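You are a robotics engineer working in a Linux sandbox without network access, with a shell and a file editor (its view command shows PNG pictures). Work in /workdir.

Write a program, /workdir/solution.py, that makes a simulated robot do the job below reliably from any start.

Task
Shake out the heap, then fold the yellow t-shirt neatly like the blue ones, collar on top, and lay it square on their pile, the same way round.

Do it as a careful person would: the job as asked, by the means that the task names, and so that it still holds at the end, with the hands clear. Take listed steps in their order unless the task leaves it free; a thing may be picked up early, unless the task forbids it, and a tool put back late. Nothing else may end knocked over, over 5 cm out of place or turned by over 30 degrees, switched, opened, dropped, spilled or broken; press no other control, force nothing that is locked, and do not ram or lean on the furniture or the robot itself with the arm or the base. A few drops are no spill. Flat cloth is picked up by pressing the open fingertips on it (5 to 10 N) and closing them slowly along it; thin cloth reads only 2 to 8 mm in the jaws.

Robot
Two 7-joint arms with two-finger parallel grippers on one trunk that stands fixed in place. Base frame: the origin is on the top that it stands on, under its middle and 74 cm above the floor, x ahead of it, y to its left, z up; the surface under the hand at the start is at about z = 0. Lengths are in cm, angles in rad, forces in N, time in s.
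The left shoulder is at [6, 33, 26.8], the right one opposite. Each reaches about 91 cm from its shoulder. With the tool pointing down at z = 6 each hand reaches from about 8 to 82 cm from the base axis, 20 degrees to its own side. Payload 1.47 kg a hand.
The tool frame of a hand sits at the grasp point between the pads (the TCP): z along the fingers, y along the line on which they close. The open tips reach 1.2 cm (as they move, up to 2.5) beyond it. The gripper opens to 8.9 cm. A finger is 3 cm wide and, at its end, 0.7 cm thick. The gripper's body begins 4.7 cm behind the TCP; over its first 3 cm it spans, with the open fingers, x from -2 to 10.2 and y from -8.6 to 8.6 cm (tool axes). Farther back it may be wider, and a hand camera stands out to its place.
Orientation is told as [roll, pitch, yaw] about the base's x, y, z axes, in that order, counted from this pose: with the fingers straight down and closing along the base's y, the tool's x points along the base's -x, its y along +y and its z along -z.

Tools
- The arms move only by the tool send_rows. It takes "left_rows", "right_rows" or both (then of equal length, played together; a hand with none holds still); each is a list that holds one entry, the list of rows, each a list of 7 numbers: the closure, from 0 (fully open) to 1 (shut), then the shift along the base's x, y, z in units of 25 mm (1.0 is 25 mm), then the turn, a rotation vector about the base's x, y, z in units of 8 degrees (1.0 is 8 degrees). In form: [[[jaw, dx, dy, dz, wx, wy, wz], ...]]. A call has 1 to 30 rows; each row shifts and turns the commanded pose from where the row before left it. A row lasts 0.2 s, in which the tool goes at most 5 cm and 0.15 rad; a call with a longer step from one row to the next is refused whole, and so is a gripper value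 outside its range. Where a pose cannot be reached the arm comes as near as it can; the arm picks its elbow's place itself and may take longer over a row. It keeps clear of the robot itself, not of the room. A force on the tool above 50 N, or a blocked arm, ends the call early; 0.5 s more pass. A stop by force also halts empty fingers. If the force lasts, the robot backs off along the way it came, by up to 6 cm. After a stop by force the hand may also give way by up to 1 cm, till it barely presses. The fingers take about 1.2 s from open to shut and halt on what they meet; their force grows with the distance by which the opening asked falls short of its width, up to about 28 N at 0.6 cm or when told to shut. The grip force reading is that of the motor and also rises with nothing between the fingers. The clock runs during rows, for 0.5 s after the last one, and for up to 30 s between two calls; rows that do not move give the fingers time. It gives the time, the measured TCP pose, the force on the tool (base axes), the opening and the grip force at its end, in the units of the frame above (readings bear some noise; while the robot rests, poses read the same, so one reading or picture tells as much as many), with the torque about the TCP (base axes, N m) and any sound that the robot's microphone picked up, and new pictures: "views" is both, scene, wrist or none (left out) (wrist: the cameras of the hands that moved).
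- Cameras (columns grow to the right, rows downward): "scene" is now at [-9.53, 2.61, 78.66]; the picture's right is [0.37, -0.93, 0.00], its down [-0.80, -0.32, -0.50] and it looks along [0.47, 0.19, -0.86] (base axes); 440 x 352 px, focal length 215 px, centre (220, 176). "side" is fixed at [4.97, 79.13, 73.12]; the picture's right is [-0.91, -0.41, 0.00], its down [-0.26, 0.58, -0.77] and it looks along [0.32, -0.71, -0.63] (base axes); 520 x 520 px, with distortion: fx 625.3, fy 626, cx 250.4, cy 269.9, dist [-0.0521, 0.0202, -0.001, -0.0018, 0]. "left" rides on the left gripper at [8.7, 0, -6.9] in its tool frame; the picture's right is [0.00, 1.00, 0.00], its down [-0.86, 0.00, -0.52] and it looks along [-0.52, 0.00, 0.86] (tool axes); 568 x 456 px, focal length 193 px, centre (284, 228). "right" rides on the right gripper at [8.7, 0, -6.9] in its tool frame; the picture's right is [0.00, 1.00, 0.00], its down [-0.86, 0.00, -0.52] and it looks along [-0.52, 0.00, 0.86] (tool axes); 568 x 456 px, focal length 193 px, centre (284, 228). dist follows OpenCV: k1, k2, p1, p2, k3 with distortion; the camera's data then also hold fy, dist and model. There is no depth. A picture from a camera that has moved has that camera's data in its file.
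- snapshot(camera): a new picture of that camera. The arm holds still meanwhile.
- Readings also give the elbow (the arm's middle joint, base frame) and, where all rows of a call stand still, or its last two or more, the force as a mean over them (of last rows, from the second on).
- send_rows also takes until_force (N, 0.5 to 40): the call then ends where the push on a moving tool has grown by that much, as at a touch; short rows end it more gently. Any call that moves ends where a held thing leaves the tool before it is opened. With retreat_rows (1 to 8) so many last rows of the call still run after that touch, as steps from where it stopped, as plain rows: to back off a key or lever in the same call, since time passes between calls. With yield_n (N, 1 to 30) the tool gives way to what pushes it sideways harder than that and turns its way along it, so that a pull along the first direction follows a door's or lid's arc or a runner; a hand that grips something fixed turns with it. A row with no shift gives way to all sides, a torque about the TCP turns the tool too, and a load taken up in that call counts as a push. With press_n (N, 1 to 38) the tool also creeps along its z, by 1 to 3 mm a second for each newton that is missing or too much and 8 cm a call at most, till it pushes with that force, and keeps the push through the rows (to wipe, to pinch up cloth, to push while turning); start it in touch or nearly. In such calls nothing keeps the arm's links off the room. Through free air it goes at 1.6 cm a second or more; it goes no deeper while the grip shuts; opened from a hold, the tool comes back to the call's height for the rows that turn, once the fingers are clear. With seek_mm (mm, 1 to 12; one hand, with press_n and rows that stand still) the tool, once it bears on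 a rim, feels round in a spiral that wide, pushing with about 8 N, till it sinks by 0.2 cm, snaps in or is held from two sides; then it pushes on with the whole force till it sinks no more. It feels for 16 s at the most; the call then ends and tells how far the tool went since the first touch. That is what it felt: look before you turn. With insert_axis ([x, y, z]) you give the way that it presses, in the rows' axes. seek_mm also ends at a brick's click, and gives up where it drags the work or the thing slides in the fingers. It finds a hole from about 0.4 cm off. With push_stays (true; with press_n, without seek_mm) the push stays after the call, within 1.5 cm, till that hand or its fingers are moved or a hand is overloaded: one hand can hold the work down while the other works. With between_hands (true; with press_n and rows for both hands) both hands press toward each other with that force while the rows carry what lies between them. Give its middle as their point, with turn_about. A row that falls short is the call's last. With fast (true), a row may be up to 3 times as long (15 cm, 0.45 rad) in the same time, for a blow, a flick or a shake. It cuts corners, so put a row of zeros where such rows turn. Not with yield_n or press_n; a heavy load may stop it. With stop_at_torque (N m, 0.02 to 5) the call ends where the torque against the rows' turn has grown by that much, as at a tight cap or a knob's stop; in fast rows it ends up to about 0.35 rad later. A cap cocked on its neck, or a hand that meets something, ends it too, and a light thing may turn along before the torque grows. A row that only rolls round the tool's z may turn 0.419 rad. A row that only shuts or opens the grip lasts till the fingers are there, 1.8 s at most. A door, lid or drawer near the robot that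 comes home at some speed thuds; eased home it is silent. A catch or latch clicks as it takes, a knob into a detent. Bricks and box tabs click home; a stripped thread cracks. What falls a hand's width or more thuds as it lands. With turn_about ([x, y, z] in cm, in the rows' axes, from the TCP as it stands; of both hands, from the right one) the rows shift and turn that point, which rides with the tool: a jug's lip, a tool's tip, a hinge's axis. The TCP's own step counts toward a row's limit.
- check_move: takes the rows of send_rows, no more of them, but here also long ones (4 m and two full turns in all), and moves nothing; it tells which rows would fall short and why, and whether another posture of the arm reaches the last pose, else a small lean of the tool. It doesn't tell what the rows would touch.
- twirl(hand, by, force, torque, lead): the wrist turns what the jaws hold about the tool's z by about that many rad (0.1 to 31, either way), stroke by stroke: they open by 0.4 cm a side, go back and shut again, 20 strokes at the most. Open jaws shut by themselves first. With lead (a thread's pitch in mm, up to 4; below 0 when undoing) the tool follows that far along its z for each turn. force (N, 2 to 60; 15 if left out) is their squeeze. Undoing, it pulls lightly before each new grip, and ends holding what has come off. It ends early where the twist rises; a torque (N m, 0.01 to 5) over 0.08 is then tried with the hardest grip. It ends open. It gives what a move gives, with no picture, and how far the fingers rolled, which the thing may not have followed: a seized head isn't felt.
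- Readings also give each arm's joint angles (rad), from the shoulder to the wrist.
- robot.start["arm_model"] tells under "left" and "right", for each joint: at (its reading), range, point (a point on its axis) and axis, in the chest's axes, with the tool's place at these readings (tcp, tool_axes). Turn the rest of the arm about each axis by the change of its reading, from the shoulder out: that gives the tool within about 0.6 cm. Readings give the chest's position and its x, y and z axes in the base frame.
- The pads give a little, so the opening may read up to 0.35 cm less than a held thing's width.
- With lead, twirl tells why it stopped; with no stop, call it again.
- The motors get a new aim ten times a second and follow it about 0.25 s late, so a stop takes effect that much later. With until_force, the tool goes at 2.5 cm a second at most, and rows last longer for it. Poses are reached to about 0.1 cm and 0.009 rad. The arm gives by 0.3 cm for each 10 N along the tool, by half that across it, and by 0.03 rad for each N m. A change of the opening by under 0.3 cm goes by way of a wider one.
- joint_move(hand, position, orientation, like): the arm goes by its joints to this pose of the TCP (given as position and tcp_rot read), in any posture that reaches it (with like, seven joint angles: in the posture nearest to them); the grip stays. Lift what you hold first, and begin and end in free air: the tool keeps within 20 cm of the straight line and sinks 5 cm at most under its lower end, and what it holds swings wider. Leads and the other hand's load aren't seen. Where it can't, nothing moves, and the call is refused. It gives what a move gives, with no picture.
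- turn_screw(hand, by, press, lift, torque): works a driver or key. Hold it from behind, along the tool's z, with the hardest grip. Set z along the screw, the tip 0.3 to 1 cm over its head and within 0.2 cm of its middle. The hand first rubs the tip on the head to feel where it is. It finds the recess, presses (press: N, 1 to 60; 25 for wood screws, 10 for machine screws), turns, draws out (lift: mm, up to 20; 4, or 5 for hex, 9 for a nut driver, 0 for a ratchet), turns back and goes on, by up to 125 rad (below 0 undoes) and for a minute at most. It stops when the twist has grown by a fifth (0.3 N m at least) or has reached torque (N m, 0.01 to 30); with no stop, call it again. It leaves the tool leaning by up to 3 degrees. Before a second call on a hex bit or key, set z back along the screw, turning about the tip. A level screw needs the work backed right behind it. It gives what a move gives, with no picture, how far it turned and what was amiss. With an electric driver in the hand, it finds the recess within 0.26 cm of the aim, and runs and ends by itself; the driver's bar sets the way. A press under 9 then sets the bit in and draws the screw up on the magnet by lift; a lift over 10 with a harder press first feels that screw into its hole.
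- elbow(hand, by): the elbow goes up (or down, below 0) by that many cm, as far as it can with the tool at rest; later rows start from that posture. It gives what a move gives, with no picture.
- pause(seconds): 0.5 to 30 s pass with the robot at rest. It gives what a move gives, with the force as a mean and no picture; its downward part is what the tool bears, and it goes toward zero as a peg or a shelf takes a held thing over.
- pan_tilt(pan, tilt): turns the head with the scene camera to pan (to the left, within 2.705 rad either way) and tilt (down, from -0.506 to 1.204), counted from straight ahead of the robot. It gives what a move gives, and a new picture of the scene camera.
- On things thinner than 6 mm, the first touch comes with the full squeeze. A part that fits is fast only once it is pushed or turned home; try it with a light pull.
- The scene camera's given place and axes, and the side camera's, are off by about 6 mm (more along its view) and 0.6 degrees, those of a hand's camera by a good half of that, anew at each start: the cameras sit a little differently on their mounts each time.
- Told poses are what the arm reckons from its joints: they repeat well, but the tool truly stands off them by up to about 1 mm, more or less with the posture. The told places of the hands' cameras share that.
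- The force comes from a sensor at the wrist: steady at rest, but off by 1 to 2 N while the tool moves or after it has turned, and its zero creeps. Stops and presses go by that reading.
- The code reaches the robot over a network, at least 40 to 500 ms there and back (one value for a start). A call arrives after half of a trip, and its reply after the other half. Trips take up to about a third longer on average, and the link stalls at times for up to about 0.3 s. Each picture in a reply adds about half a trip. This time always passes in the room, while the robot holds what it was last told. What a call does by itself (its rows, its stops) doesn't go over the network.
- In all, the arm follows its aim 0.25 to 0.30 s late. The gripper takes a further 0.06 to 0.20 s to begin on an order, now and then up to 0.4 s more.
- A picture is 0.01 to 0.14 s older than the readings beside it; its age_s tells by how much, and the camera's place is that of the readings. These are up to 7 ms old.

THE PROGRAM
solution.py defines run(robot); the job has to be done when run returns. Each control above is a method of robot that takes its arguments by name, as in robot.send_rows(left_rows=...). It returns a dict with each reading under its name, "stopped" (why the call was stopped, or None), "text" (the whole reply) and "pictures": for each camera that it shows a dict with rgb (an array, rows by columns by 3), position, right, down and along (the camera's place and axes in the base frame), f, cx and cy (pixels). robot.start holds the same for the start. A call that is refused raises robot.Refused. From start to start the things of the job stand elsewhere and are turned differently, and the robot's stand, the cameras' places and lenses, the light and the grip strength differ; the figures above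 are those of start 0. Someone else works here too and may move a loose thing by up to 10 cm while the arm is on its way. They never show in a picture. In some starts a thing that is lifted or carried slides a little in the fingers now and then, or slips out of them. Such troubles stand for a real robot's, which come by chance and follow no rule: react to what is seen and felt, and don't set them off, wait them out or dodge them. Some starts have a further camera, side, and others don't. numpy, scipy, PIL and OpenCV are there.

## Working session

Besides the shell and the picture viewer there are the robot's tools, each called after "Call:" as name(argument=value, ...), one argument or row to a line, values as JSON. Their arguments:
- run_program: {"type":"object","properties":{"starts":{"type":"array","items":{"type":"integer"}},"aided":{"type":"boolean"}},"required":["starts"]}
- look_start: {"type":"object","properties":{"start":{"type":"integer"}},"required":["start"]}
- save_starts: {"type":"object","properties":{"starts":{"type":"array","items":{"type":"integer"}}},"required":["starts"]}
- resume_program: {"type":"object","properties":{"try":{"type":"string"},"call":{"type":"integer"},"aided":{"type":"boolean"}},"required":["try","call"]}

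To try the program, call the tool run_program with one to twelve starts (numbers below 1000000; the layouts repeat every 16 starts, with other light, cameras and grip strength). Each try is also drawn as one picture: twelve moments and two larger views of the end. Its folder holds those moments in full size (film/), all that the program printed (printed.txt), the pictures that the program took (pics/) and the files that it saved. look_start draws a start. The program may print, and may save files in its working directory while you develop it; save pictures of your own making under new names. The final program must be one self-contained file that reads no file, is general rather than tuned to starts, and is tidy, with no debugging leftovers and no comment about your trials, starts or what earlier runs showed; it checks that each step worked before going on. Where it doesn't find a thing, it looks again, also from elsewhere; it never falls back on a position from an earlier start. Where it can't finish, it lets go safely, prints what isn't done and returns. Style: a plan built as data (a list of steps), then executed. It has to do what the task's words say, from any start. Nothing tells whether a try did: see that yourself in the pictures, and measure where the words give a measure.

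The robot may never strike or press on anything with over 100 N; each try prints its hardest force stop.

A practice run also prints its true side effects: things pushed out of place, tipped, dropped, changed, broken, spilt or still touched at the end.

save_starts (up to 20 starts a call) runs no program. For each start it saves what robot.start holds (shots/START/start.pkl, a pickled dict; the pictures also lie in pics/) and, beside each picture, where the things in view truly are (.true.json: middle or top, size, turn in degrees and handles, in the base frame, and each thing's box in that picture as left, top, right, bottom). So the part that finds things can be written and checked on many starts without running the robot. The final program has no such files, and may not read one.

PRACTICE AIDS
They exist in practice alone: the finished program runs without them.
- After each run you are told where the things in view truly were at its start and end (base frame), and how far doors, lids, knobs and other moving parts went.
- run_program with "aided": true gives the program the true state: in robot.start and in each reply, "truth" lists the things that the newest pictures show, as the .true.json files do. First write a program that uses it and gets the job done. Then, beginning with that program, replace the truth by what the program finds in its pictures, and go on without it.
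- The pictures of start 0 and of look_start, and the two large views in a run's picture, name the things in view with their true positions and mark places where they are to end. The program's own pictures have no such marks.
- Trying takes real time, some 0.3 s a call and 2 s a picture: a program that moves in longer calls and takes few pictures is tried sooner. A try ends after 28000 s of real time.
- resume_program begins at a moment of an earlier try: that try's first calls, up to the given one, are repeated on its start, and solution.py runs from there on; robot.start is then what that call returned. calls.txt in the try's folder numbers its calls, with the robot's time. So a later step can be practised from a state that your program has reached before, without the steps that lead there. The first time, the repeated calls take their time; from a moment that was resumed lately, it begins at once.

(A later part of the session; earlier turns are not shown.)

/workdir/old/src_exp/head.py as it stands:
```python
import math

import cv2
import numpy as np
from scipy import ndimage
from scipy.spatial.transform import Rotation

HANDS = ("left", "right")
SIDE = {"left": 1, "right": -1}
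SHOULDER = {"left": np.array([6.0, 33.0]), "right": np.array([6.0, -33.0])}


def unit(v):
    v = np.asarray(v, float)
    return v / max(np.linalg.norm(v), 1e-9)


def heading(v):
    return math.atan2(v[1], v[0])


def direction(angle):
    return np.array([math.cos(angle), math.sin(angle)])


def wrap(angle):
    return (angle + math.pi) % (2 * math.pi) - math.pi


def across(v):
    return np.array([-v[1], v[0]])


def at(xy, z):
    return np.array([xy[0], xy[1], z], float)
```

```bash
    arms = job.arms
    path = [{**{h: arms.skimming(h, Pose(at(arms.pose[h].p[:2] + along * way, height), arms.pose[h].yaw, 0.72))
                for h in hands}, "rows": 3} for along, height in ((0.5, z + 0.3), (0.5 + length, z))]
    arms.follow(path + [{h: pose.but(p=pose.p + [0.0, 0.0, 9.0]) for h, pose in path[-1].items() if h in hands}], touching=True)


def turn_flap(job, side, along, half):
    """Takes the shirt's edge at a station and lays it over toward the middle, the fold lying `half` from there."""
    frame, arms = job.frame, job.arms
    inward = -side * across(frame.axis)
    hold = job.shirt.edge(frame, along=along, side=side, band=1.5) - FLAP_BITE
    flap = max(hold - half - V["short"] / 2, 1.5)
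    spot = frame.place(along, side * hold)
    hand = "left" if side > 0 or from_shoulder("right", spot) > 72.0 else "right"
    if arms.pose[OTHER[hand]].p[2] < 30.0 or hand == "right":
        arms.travel({OTHER[hand]: job.parked(OTHER[hand], frame.centre)})
    grip = job.grip(hand, spot, inward, heading(inward), [(at(spot + 2 * flap * inward, 2.0), 0.0)])
    trace("flap", side, round(along, 1), round(hold, 1), round(flap, 1), hand, round(grip.yaw, 2))
    job.pinch({hand: grip})
    job.carry([{hand: Pose(at(spot + share * flap * inward, z), grip.yaw, 1.0)}
               for share, z in ((0.35, 0.6 * flap + 0.5), (1.0, 0.85 * flap + 0.7), (1.7, 0.5 * flap + 1.2), (2.0, 1.7))], step=2.0)
    stroke_out(job, [hand], inward, V["z"])


def fold_side(job, side):
    """Folds one side onto the back, from the sleeve to the hem."""
    table, body = job.table, job.frame.width / 2
    half = table.folded.width / 2 - 0.3
    for share, narrower in V["flaps"]:
        along = (share - 0.5) * job.frame.length
        if job.shirt.edge(job.frame, along=along, side=side) > half + 1.0:
            turn_flap(job, side, along, half - narrower)
            shirt = job.see_shirt(job.frame.centre)
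            frame = frame_of(shirt, job.frame.angle, {1: body} if side < 0 else {-1: half - 0.7})
            job.frame = Box(frame.centre, frame.angle, frame.length, 2 * body)
            trace("side", side, share, fmt(frame), profile(job))
            keep("side", job.view, [], shirt, [corners(Box(frame.centre, frame.angle, frame.length, 2 * half))])


def fold_right_side(job):
    fold_side(job, -1)


def fold_left_side(job):
    fold_side(job, 1)


def end_grips(job, frame, bite, later):
    """Grips for both hands at the near end of a frame, the cameras turned away from each other."""
    grips = {}
    for hand in HANDS:
        aside = SIDE[hand] * GRIP_SPREAD
        spot = frame.place(bite - job.shirt.edge(frame, aside=aside, side=-1, band=1.0), aside)
        grips[hand] = job.grip(hand, spot, frame.axis, frame.angle, later(hand), camera=frame.angle + SIDE[hand] * math.pi / 2)
    return grips


def fold_across(job):
    """Both hands lay the collar end over onto the hem."""
    shirt = job.see_shirt(job.frame.centre, 1.0)
    frame = job.frame = frame_of(shirt, job.frame.angle, {1: None, -1: None})
    grips = end_grips(job, frame, END_BITE, lambda h: [(at(frame.place(frame.length / 2 - 5.0, SIDE[h] * GRIP_SPREAD), 2.0), 0.0)])
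    keep("strip", job.view, [g.spot for g in grips.values()], shirt, [corners(frame)])
    job.pinch(grips)
    arms_ = {h: 0.3 - frame.local(job.arms.pose[h].p[:2])[0] - 1.0 for h in HANDS}
    job.carry([{h: Pose(at(frame.place(0.3 + share * arms_[h], SIDE[h] * (GRIP_SPREAD + 0.2)), rise * arms_[h] + 2.2), grips[h].yaw, 1.0)
                for h in HANDS} for share, rise in ((-0.7, 0.36), (0.0, 0.78), (0.7, 0.42), (1.0, 0.0))], step=3.0)
    stroke_out(job, HANDS, frame.axis, 1.2, 3.5)
    see_packet(job, frame.place(frame.length / 4))


def see_packet(job, centre):
    shirt = job.see_shirt(centre, FOLDED_HEIGHT)
    job.packet = Box.around(shirt.outline, job.frame.angle)
    trace("packet", fmt(job.packet), round(shirt.area / job.packet.length / job.packet.width, 3))
    keep("packet", job.view, [], shirt, [corners(job.packet)])


# ---------------------------------------------------------------- the steps: the pile


def push(job, pushes, glide, turn):
    """Pushes the board along with the tips of the left hand's open fingers."""
    arms, board = job.arms, job.board
    way, offset, _ = pushes.contact(glide, turn)

    def stand(share, gap):
        centre, angle = pushes.moved(board.centre @ [1, 1j], board.angle, glide, turn, share)
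        spot = centre + np.exp(1j * angle) * (offset - gap * way)
        return np.array([spot.real, spot.imag]), angle + np.angle(way)

    def strain(yaw_offset):
        """How badly the wrist, and the camera beside it, fit at the worst place on the way."""
        worst = 0.0
        for spot, ahead in (stand(share, 0.0) for share in np.linspace(0, 1, 7)):
            column = SHOULDER["left"] - spot
            squeeze = Pose(spot, ahead + yaw_offset, 0.0).girth(unit(column)) + COLUMN_RADIUS + 3.0 - np.linalg.norm(column)
            worst = max(worst, abs(ahead + yaw_offset - bearing("left", spot)) + 0.2 * max(squeeze, 0.0))
        return worst

    spot, ahead = stand(0.0, 0.0)
    yaw_offset = min((wound("left", spot, ahead + flip) - ahead for flip in (0.0, math.pi)), key=strain)

    def pose(share, gap, z=-0.95):
        spot, ahead = stand(share, gap)
        return {"left": arms.skimming("left", Pose(at(spot, z), ahead + yaw_offset, 0.0, 0.1 * math.cos(yaw_offset)))}

    trace("push", np.round(glide, 1), round(turn, 2), np.round(offset, 1), round(strain(yaw_offset), 2))
    arms.travel(pose(0.0, 2.0, 9.0), height=15.0)
    if not arms.follow([pose(0.0, 2.0)], step=2.0, until_force=4.0):
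        arms.follow([arms.shifted(["left"], [0.0, 0.0, 9.0])])
        return
    arms.follow([pose(share, 0.0) for share in np.linspace(0.0, 1.0, 2 + int(abs(glide) / 4))]
                + [pose(1.0, 2.0, 0.0), pose(1.0, 2.0, 12.0)], step=2.0, touching=True)


def move_board(job, goal, in_the_way, see, near, straight):
    """Pushes the board, looking again after every push, till it lies at a goal."""
    pushes = Pushes(job.table, in_the_way)
    for _ in range(9):
        if np.linalg.norm(job.board.centre - goal.centre) < near and abs(wrap(job.board.angle - goal.angle)) < straight:
            return
        step = pushes.first(job.board, goal)
        if step is None:
            break
        push(job, pushes, *step)
        centre, angle = pushes.moved(job.board.centre @ [1, 1j], job.board.angle, *step)
        see(job, np.array([centre.real, centre.imag]), angle)
    raise Setback("the pile could not be pushed into place")


def fetch_pile(job):
    """The pile lies beyond the right hand's reach, so it is pushed up to the folded shirt."""
    see_pile(job, job.board.centre, job.board.angle)
    station = job.table.choose_station(job.packet)
    trace("station", fmt(station))
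    move_board(job, station, job.shirt.mask, see_pile, 2.0, 0.1)


def load_pile(job):
    """Both hands take the folded edge and draw the shirt up onto the pile."""
    see_packet(job, job.packet.centre)
    packet, top = job.packet, job.top_shirt
    turn, end = wrap(top.angle - packet.angle), 3.0 - packet.length / 2
    grips = end_grips(job, packet, 3.2, lambda h: [(at(top.place(end, SIDE[h] * GRIP_SPREAD), 7.0), turn)])
    job.pinch(grips)
    job.carry([{h: Pose(at(top.place(along, SIDE[h] * (GRIP_SPREAD + 0.2)), PILE_TOP + rise), grips[h].yaw + turn, 1.0) for h in HANDS}
               for along, rise in ((17.0, 1.5), (14.0, 4.2), (6.0, 5.2), (-4.0, 3.2), (end - 0.3, 1.7))], step=2.0)
    job.let_go(HANDS, 0.6)
    top = top.seen_from(job.board)
    see_load(job, job.board.centre, job.board.angle)
    job.top_shirt = top
    trace("load", fmt(job.load.seen_from(top.carried_by(job.board))))


def see_load(job, centre, about):
    """Looks at the pile with the yellow shirt on it."""
    for centre in [centre, *SEARCH[::-1]]:
        for _ in range(3):
            job.view = job.look(centre, height=44.0, nod=0.12, back=0.0).at_height(PILE_TOP + FOLDED_HEIGHT)
            job.shirt = job.view.shirt()
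            if job.shirt is None:
                break
            if job.view.shows_whole(job.shirt) and np.linalg.norm(job.shirt.centre - centre) < 7.0:
                job.load = Box.around(job.shirt.outline, about)
                seen = find_board(job.view, job.shirt, PILE_TOP + FOLDED_HEIGHT, about)
                home = job.table.home
                job.board = Box(seen.place((seen.length - home.length) / 2), seen.angle, home.length, home.width)
                trace("loaded", fmt(seen), fmt(job.load))
                keep("load", job.view, [], job.shirt, [corners(job.board), corners(job.load)])
                return
            centre = job.shirt.centre
    raise Setback("the pile is not to be seen")


def return_pile(job):
    """The pile is pushed back to where it lay."""
    see_load(job, job.board.centre, job.board.angle)
    move_board(job, job.table.home, np.zeros(MAP_SHAPE, bool), see_load, 2.0, 0.12)


EOF
cat > src/plan.py <<'EOF'
# ---------------------------------------------------------------- the plan

Step = namedtuple("Step", "name action after_setback")
AGAIN, ANEW = "the same step again", "from the heap"
MOST_SETBACKS = 14

PLAN = [
    Step("look over the table", survey, AGAIN),
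    Step("pick up the heap", pick_up, AGAIN),
    Step("shake it out", shake_out, ANEW),
    Step("take its lowest corner", take_lowest, ANEW),
    Step("lay it out corner to corner", lay_corner_to_corner, ANEW),
    Step("lay it out by the shoulders", lay_by_shoulders, ANEW),
    Step("lay it flat by the hem", lay_by_hem, ANEW),
    Step("fold in the right side", fold_right_side, AGAIN),
    Step("fold in the left side", fold_left_side, AGAIN),
    Step("fold the collar end over", fold_across, ANEW),
    Step("bring the pile up to it", fetch_pile, AGAIN),
    Step("lay it on the pile", load_pile, AGAIN),
    Step("put the pile back", return_pile, AGAIN),
]


def put_down(job, hands):
    """Lowers whatever these hands hold, opens them and lifts them clear."""
    arms = job.arms
    for hand in hands:
        if arms.holds(hand) and arms.pose[hand].p[2] > 12.0:
            arms.follow([{hand: arms.pose[hand].but(p=at(arms.pose[hand].p, 12.0))}], touching=True)
    arms.follow([arms.shifted(hands, jaw=0.3)], touching=True)
    arms.follow([{h: arms.pose[h].but(p=at(arms.pose[h].p, max(arms.pose[h].p[2], 16.0))) for h in hands}], touching=True)


def recover(job, step, setback):
    """Brings the hands into a safe state and tells with which step to go on."""
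    way = setback.go_to or step.after_setback
    holding = [hand for hand in HANDS[::-1] if job.arms.holds(hand)]
    if step.action is take_lowest and job.holder in holding:
        holding, way = [job.holder], ANEW
    if way == ANEW and holding:
        job.holder, job.handovers = holding[0], max(job.handovers, 1)
        free = OTHER[job.holder]
        job.arms.follow([job.arms.shifted([free], jaw=0.3)], touching=True)
        job.arms.travel({free: job.parked(free, hanging_place(job)[0])})
        return shake_out
    put_down(job, HANDS)
    if way == ANEW:
        job.holder, job.handovers = "right", 2
        return pick_up
    return step.action if way == AGAIN else way


def run(robot):
    job, actions = Job(robot), [step.action for step in PLAN]
    index = setbacks = 0
    index = resume(job, index)
    while index < len(PLAN):
        step = PLAN[index]
        checkpoint(job, index, step.name)
        try:
            go_to = step.action(job)
        except (Setback, robot.Refused) as trouble:
            print(f"{step.name}: {trouble}")
            trace("SETBACK", step.name, trouble)
            setbacks += 1
            try:
                if setbacks > MOST_SETBACKS:
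                    put_down(job, HANDS)
                    break
                go_to = recover(job, step, trouble if isinstance(trouble, Setback) else Setback(str(trouble)))
            except (Setback, robot.Refused) as worse:
                print(f"could not recover: {worse}")
                trace("SETBACK in recovery", worse)
                go_to = step.action
                if setbacks > MOST_SETBACKS:
                    break
        index = actions.index(go_to) if go_to else index + 1
    for step in PLAN[index:]:
        print(f"not done: {step.name}")
EOF
cat > src/dev.py <<'EOF'
import time as _time, pickle as _pickle, os as _os
_T0=_time.time(); _LOG=open('log.txt','w'); _N=[0]; _TRUTH=[None]; _K=[0]
def trace(*a):
    print(*a,file=_LOG); _LOG.flush()
def fmt(b): return f'<{b.centre[0]:.1f} {b.centre[1]:.1f} {math.degrees(b.angle):.1f}deg {b.length:.1f}x{b.width:.1f}>'
_f=lambda v:' '.join(f'{x:.1f}' for x in v)
def trace_reply(r):
    _N[0]+=1
    trace(f"  #{_N[0]} r{_time.time()-_T0:.0f} t{r['time_s']}",r['stopped'] or '',*[f"{h[0].upper()}[{_f(r[h+'_position'])}] F[{_f(r[h+'_contact_force'])}] o{r[h+'_opening']} j7 {r[h+'_joint angles'][6]:.1f} ez{r[h+'_elbow'][2]:.0f}" for h in('left','right')])
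def trace_truth(r):
    _N[0]+=1; _TRUTH[0]=r.get('truth')
    for t in r.get('truth') or []:
        if t['name']=='yellow t-shirt': trace('       T',*['['+_f(c)+']' for c in t['own_corners']],'n['+_f(t['neck'])+']',t['lies_open'],t['top_z'])
        if t['name'] in('pile board','folded blue t-shirt'): trace('       B',t['name'][:4],_f(t['centre']),t['yaw']+90)
def xy_to_cells(xy):
    xy=np.asarray(xy,float); return np.stack([(Y_LEFT-xy[...,1])/CELL,(X_TOP-xy[...,0])/CELL],-1)
def corners(b): return [b.place(i*b.length/2,j*b.width/2) for i,j in((1,1),(1,-1),(-1,-1),(-1,1))]
def keep(tag,view,marks=(),shape=None,lines=(),extra=None):
    _K[0]+=1
    im=np.clip(view.rgb[...,::-1],0,255).astype(np.uint8); im[~view.seen]//=3
    if extra is not None: im[extra]=(255,0,255)
    im=cv2.resize(im,None,fx=2,fy=2,interpolation=cv2.INTER_CUBIC)
    px=lambda p:np.rint(xy_to_cells(np.asarray(p)[...,:2])*2+0.5).astype(np.int32)
    if shape is not None: im[tuple(px(shape.outline[::3])[:,::-1].T)]=(255,0,255)
    for l in lines: cv2.polylines(im,[px(l)],True,(255,255,0),1)
    for m in marks: cv2.drawMarker(im,tuple(map(int,px(m))),(0,0,255),0,11,2)
    if shape is not None:
        a=px(shape.centre); w,h=(160,160) if tag in('pile','load','packet') else (250,240)
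        im=np.pad(im,((300,300),(300,300),(0,0)))[a[1]+300-h:a[1]+300+h,a[0]+300-w:a[0]+300+w]
    cv2.imwrite(f'v{_K[0]:03d}_{tag}.jpg',im)
    _pickle.dump((view.picture,_TRUTH[0]),open(f'v{_K[0]:03d}_{tag}.pkl','wb'))
def remarks(r): return ' | '.join(l for l in r['text'].split('\n') if ': [' not in l and not l.startswith(('left_','right_','time','chest')))[:260]
def profile(job):
    f=job.frame
    return ' | '.join(' '.join(f'{job.shirt.edge(f,along=(s-0.5)*f.length,side=sd,band=0.4):.1f}' for s in np.arange(0.1,0.96,0.105)) for sd in(1,-1))
def _plain(x):
    if isinstance(x,Box): return ('Box',[float(v) for v in x.centre],float(x.angle),float(x.length),float(x.width))
    if isinstance(x,Bar): return ('Bar',[float(v) for v in x.middle],float(x.angle),float(x.width))
    if isinstance(x,np.ndarray): return ('arr',x.tolist())
    return x
def _unplain(x):
    if isinstance(x,tuple) and x[0]=='Box': return Box(*x[1:])
    if isinstance(x,tuple) and x[0]=='Bar': b=Bar.__new__(Bar); b.middle,b.angle,b.width=np.array(x[1]),x[2],x[3]; return b
    if isinstance(x,tuple) and x[0]=='arr': return np.array(x[1])
    return x
def checkpoint(job,index,name):
    trace(f'STEP {name} @{_N[0]} r{_time.time()-_T0:.0f}')
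    if job.table is None: return
    t=job.table
    s={'name':name,'job':{k:_plain(v) for k,v in vars(job).items() if k not in('robot','arms','table','view','shirt')},'centre':job.shirt.centre.tolist() if job.shirt else [40,15],
       'table':(t.wall,np.packbits(t.clutter).tobytes(),_plain(t.home),_plain(t.folded)),'V':V.get('id'),'at':job.arms.reply['left_position']+job.arms.reply['right_position']}
    _pickle.dump(s,open(f'state{_N[0]:03d}.pkl','wb'))
STATES=None
V={}
VARIANTS=[{}]
def resume(job,index):
    r=job.robot.start
    vid=int(round(sum(r['right_position'][:2])*100+r['pictures'].get('right',{'f':0})['f']*100))
    if STATES and r.get('time_s',0)>0 or STATES and 'time_s' not in r:
        import zlib,base64
        states=_pickle.loads(zlib.decompress(base64.b64decode(STATES)))
        here=np.array(list(r['left_position'])+list(r['right_position']))
        s=min(states,key=lambda s:np.abs(np.array(s['at'])-here).sum())
        for k,v in s['job'].items(): setattr(job,k,_unplain(v))
        w,c,h,f=s['table']; job.arms.wall=w; job.arms.adopt('left',job.arms.pose['left'].jaw)
        job.table=Table(w,np.unpackbits(np.frombuffer(c,np.uint8)).reshape(MAP_SHAPE)>0,_unplain(h),_unplain(f))
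        job.shirt=Shape(within(s['centre'],5)); _N[0]=s['call']; vid=s.get('variant',0)
        index=[p.name for p in PLAN].index(s.get('step') or s['name'])
    V.update(DEFAULT); V.update(VARIANTS[vid%len(VARIANTS)]); V['id']=vid%len(VARIANTS); trace('VARIANT',V)
    return index
EOF
cat > src/var.py <<'EOF'
DEFAULT={'short':2.5,'z':0.9,'flaps':[(0.25,0.0),(0.56,0.3),(0.95,1.0)]}
VARIANTS=[{},{'short':1.0,'z':1.6},{'flaps':[(0.25,0.0),(0.95,1.0),(0.56,0.3)]},{'short':1.0,'z':1.6,'flaps':[(0.25,0.0),(0.95,1.0),(0.56,0.3)]}]
EOF
sed -i 's/^import math$/import math\nfrom collections import namedtuple/' src/head.py
cat > tools/dev.sh <<'EOF'
#!/bin/bash
cd /workdir; tools/build.sh src/head.py src/arms.py src/pics.py src/table.py src/job.py src/fold.py src/plan.py src/dev.py src/var.py "$@" src/tail.py
EOF
chmod +x tools/dev.sh; tools/dev.sh; wc -l solution.py
```

```text
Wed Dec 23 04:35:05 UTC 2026
1335 solution.py
```

```bash
cd /workdir && ls && ls src tools && cat tools/dev.sh && wc -l src/*.py && cat src/head.py src/arms.py
```

```text
__pycache__
old
pics
runs
shots
solution.py
src
start0
tools
view
src:
arms.py
dev.py
fold.py
head.py
job.py
pics.py
plan.py
s1.py
table.py
tail.py
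var.py

tools:
build.sh
dev.sh
fake.py
lib.py
mont.py
ortho.py
seg0.py
sheet.py
#!/bin/bash
cd /workdir; tools/build.sh src/head.py src/arms.py src/pics.py src/table.py src/job.py src/fold.py src/plan.py src/dev.py src/var.py "$@" src/tail.py
  226 src/arms.py
   70 src/dev.py
  188 src/fold.py
   41 src/head.py
  359 src/job.py
  209 src/pics.py
   79 src/plan.py
   13 src/s1.py
  156 src/table.py
    5 src/tail.py
    2 src/var.py
 1348 total
import math
from collections import namedtuple

import cv2
import numpy as np
from scipy import ndimage
from scipy.spatial.transform import Rotation

HANDS = ("left", "right")
SIDE = {"left": 1, "right": -1}
OTHER = {"left": "right", "right": "left"}
SHOULDER = {"left": np.array([6.0, 33.0]), "right": np.array([6.0, -33.0])}
AHEAD, LEFT = np.array([1.0, 0.0]), np.array([0.0, 1.0])
JAW_SPAN, PINCH_JAW = 8.9, 0.52


def unit(v):
    v = np.asarray(v, float)
    return v / max(np.linalg.norm(v), 1e-9)


def heading(v):
    return math.atan2(v[1], v[0])


def direction(angle):
    return np.array([np.cos(angle), np.sin(angle)])


def wrap(angle):
    return (angle + math.pi) % (2 * math.pi) - math.pi


def across(v):
    return np.array([-v[1], v[0]])


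def at(xy, z):
    return np.array([xy[0], xy[1], z], float)


# ---------------------------------------------------------------- arms

SHOULDER_Z, TIP, TIP_TO_WRIST, WRIST_OFFSET = 26.8, 2.5, 27.2, 7.6
WRIST_RANGE, ROLL_RANGE = (15.0, 62.0), 2.85
COLUMN_RADIUS, KNUCKLE_HEIGHT = 7.5, 7.5
LEANS = np.array(sorted(np.arange(-0.6, 1.3, 0.01), key=abs))


class Setback(Exception):
    """A step did not work. It may name the step from which to go on."""

    def __init__(self, reason, go_to=None):
        super().__init__(reason)
        self.go_to = go_to


def bearing(hand, xy):
    return heading(np.asarray(xy[:2]) - SHOULDER[hand])


def reach_lean(hand, p):
    """The least lean of the fingers, away from the shoulder, with which their tips reach p; None if none does."""
    out = np.linalg.norm(p[:2] - SHOULDER[hand]) - TIP_TO_WRIST * np.sin(LEANS) - WRIST_OFFSET * np.cos(LEANS)
    up = p[2] - SHOULDER_Z + TIP_TO_WRIST * np.cos(LEANS) - WRIST_OFFSET * np.sin(LEANS)
    span = np.hypot(out, up)
    fits = (span < WRIST_RANGE[1]) & (span > WRIST_RANGE[0]) & (out > 11.0)
    return float(LEANS[np.argmax(fits)]) if fits.any() else None


def wound(hand, xy, yaw):
    """The same heading, counted so that the wrist is within its range there."""
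    return bearing(hand, xy) + wrap(yaw - bearing(hand, xy))


def between(hand, xy, nearest, farthest):
    """The place nearest to xy whose distance from the arm's own column is within bounds."""
    away = np.asarray(xy) - SHOULDER[hand]
    return SHOULDER[hand] + unit(away) * np.clip(np.linalg.norm(away), nearest, farthest)


class Pose:
    """Where the shut fingertips are, the heading of the hand's camera side, the closure, and a nod toward that side."""

    def __init__(self, p, yaw, jaw, nod=0.0):
        self.p, self.yaw, self.jaw, self.nod = np.array(p, float), yaw, jaw, nod

    def but(self, **changes):
        return Pose(**{**vars(self), **changes})

    def toward(self, other, share):
        return Pose(*(a + share * (b - a) for a, b in zip(vars(self).values(), vars(other).values())))

    def girth(self, way):
        """How far the hand stands out from its fingertips in a level direction."""
        front, side = direction(self.yaw) @ way, abs(across(direction(self.yaw)) @ way)
        return max(5.7, 10.8 * front + 2.5 * side, (8.7 - 3.2 * self.jaw) * side + 2.0 * abs(front))


class Arms:
    """Keeps the commanded poses and turns waypoints into rows."""

    def __init__(self, robot):
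        self.robot, self.reply = robot, robot.start
        self.wall = math.inf
        self.pose, self.aim = {}, {}
        for hand in HANDS:
            self.adopt(hand, 1.0 if self.opening(hand) < 1.5 else max(1 - self.opening(hand) / JAW_SPAN, 0.0))

    def opening(self, hand):
        return self.reply[hand + "_opening"]

    def holds(self, hand):
        return self.pose[hand].jaw > 0.99 and self.opening(hand) > 0.1

    def push_back(self, hand):
        return self.reply[hand + "_contact_force"][2]

    def measured(self, hand):
        return np.array(self.reply[hand + "_position"], float), Rotation.from_euler("xyz", self.reply[hand + "_tcp_rot"])

    def adopt(self, hand, jaw):
        """Takes the measured pose as the commanded one."""
        place, turn = self.aim[hand] = self.measured(hand)
        fingers = turn.apply([0.0, 0.0, -1.0])
        tilt = unit(fingers[:2]) * math.atan2(np.linalg.norm(fingers[:2]), -fingers[2])
        yaw = (Rotation.from_rotvec([-tilt[1], tilt[0], 0.0]) * turn).as_rotvec()[2] + math.pi
        near = bearing(hand, place) + SIDE[hand] * self.reply[hand + "_joint angles"][6]
        self.pose[hand] = Pose(place + TIP * fingers, near + wrap(yaw - near), jaw)

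    def tilt(self, hand, pose):
        """Which way and how far the fingers lean, to reach and to keep the hand off the wall and the other arm's column."""
        lean = reach_lean(hand, pose.p)
        if lean is None:
            raise Setback(f"the {hand} hand cannot reach {pose.p.round()}")
        tilt = lean * direction(bearing(hand, pose.p)) + pose.nod * direction(pose.yaw)
        column = SHOULDER[OTHER[hand]] - pose.p[:2]
        for way, room in ((AHEAD, self.wall - pose.p[0]), (unit(column), np.linalg.norm(column) - COLUMN_RADIUS)):
            lack = (pose.girth(way) + 1.0 - room) / KNUCKLE_HEIGHT
            tilt = tilt + way * float(np.clip(min(lack, 0.8) - tilt @ way, 0.0, None))
        return tilt

    def tool(self, hand, pose):
        """The TCP's place and turn for a pose."""
        tilt, ahead = self.tilt(hand, pose), bearing(hand, pose.p)
        yaw = np.clip(pose.yaw, ahead - ROLL_RANGE, ahead + ROLL_RANGE)
        turn = Rotation.from_rotvec([tilt[1], -tilt[0], 0.0]) * Rotation.from_rotvec([0.0, 0.0, yaw - math.pi])
        return pose.p + turn.apply([0.0, 0.0, TIP]), turn

    def skimming(self, hand, pose):
        """The pose raised by as much as its lean brings a fingertip's corner down."""
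        tilt, front = self.tilt(hand, pose), direction(pose.yaw)
        dip = abs(tilt @ front) * 1.1 + abs(tilt @ across(front)) * (1 - pose.jaw) * JAW_SPAN / 2
        return pose.but(p=pose.p + [0.0, 0.0, dip])

    def best_yaw(self, hand, spot, closing, later=(), camera=None, strictness=1.0):
        """The yaw for a pinch at a spot: closing about along a heading, with both fingertips level, and such that
        the wrist can go on to the later (place, turn) pairs; the camera side is kept toward a heading if one is given."""
        def cost(yaw):
            total = strictness * (wrap(2 * (yaw + math.pi / 2 - closing)) / 0.9) ** 2
            total += (self.tilt(hand, Pose(at(spot, 0.0), yaw, PINCH_JAW)) @ across(direction(yaw)) / 0.14) ** 2
            for place, turn in [(at(spot, 0.0), 0.0), *later]:
                total += 8.0 * max(abs(yaw + turn - bearing(hand, place)) - ROLL_RANGE, 0.0)
                total += 4.0 * np.sum(self.tilt(hand, Pose(place, yaw + turn, PINCH_JAW)) ** 2)
            if camera is not None:
                total += 30.0 * (abs(wrap(yaw - camera)) > 1.2)
            return total + 0.05 * abs(yaw - bearing(hand, spot))
        return min(bearing(hand, spot) + np.linspace(-ROLL_RANGE, ROLL_RANGE, 77), key=cost)

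    def rows(self, path, hands, step, turn_step):
        """Cuts a path into rows: a list of {hand: (row, pose, aim)}."""
        poses, aims, rows = dict(self.pose), dict(self.aim), []
        for point in path:
            goal = {h: point.get(h, poses[h]) for h in hands}
            count = point.get("rows", 1)
            while True:
                part, last, excess = [], aims, 0.0
                for i in range(1, count + 1):
                    now = {h: poses[h].toward(goal[h], i / count) for h in hands}
                    tools = {h: self.blend(h, poses[h], aims[h], now[h], 1 - i / count) for h in hands}
                    entry = {}
                    for h in hands:
                        shift, turn = tools[h][0] - last[h][0], (tools[h][1] * last[h][1].inv()).as_rotvec()
                        excess = max(excess, np.linalg.norm(shift) / point.get("step", step),
                                     np.linalg.norm(turn) / turn_step)
                        row = [float(x) for x in (now[h].jaw, *(shift / 2.5), *(turn / math.radians(8)))]
                        entry[h] = (row, now[h], tools[h])
                    part.append(entry)
                    last = tools
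                if excess <= 1.0:
                    break
                if count > 400:
                    raise Setback("there is no smooth way for the arms")
                count = max(count + 1, int(count * min(excess, 8.0) * 0.9))
            rows += part
            poses, aims = {**poses, **goal}, {**aims, **last}
        return rows

    def blend(self, hand, start, aim, pose, share):
        """The tool for a pose, plus a share of the difference between the start's aim and the start, which so fades."""
        place, turn = self.tool(hand, start)
        tool = self.tool(hand, pose)
        rest = (aim[1] * turn.inv()).as_rotvec()
        return tool[0] + share * (aim[0] - place), Rotation.from_rotvec(share * rest) * tool[1]

    def follow(self, path, step=4.8, touching=False, views=None, **options):
        """Goes through waypoints, each {hand: Pose} with an optional "rows" or "step". False if until_force ended it."""
        hands = [h for h in HANDS if any(h in point for point in path)]
        rows = self.rows(path, hands, step, 0.44 if options.get("fast") else 0.147)
        for first in range(0, len(rows), 30):
            part = rows[first:first + 30]
            shown = {"views": views} if views and first + 30 >= len(rows) else {}
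            self.reply = self.robot.send_rows(**{h + "_rows": [[entry[h][0] for entry in part]] for h in hands},
                                              **options, **shown)
            trace_reply(self.reply)
            short = []
            for h in hands:
                _, self.pose[h], self.aim[h] = part[-1][h]
                place, turn = self.measured(h)
                miss = np.linalg.norm(place - self.aim[h][0]), (turn * self.aim[h][1].inv()).magnitude()
                if self.reply["stopped"] or miss[0] > (1.8 if touching else 0.7) or miss[1] > 0.08:
                    trace("off", h, np.round(miss, 2), self.pose[h].p.round(1), remarks(self.reply))
                    self.adopt(h, self.pose[h].jaw)
                    short += [h] if miss[0] > 2.5 or miss[1] > 0.25 else []
            if self.reply["stopped"] and "until_force" in options:
                return False
            if self.reply["stopped"] or short:
                raise Setback(self.reply["stopped"] or f"the {short[0]} arm fell short")
        return True

    def shifted(self, hands, by=(0, 0, 0), **changes):
        return {h: self.pose[h].but(p=self.pose[h].p + by, **changes) for h in hands}

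    def travel(self, goals, height=14.0, then=(), **options):
        """Takes empty hands to their goals, no lower than a height on the way and round their own columns."""
        path = [{}, {}, {}, dict(goals)]
        for hand, goal in goals.items():
            start = self.pose[hand]
            rise = path[0][hand] = start.but(p=at(start.p, max(start.p[2], height)))
            above = path[2][hand] = goal.but(p=at(goal.p, max(goal.p[2], height)))
            middle = rise.toward(above, 0.5)
            path[1][hand] = middle.but(p=at(between(hand, middle.p[:2], 26.0, math.inf), middle.p[2]))
        moves = [point for before, point in zip([self.pose] + path, path)
                 if any(np.abs(point[h].p - before[h].p).max() > 0.01 for h in goals)]
        self.follow((moves or [goals]) + list(then), **options)


class Bar:
    """Both hands as the ends of a level bar, with the cloth held between them."""

    def __init__(self, arms):
        left, right = (arms.pose[h].p for h in HANDS)
        self.middle, self.angle, self.width = (left + right) / 2, heading(left - right), np.linalg.norm((left - right)[:2])
        self.yaws = {h: arms.pose[h].yaw - self.angle for h in HANDS}

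    def to(self, middle=None, angle=None, width=None):
        """Waypoints to a new place, heading and width; the bar is then taken to be there."""
        old = np.array([*self.middle, self.angle, self.width])
        self.middle = self.middle if middle is None else np.array(middle, float)
        self.angle += 0.0 if angle is None else wrap(angle - self.angle)
        self.width = width or self.width
        new = np.array([*self.middle, self.angle, self.width])
        steps = np.linspace(old, new, 2 + int(abs(new[3] - old[3]) / 0.44))[1:]
        return [{h: Pose(step[:3] + SIDE[h] * step[4] / 2 * at(direction(step[3]), 0.0), step[3] + self.yaws[h], 1.0)
                 for h in HANDS} for step in steps]
```

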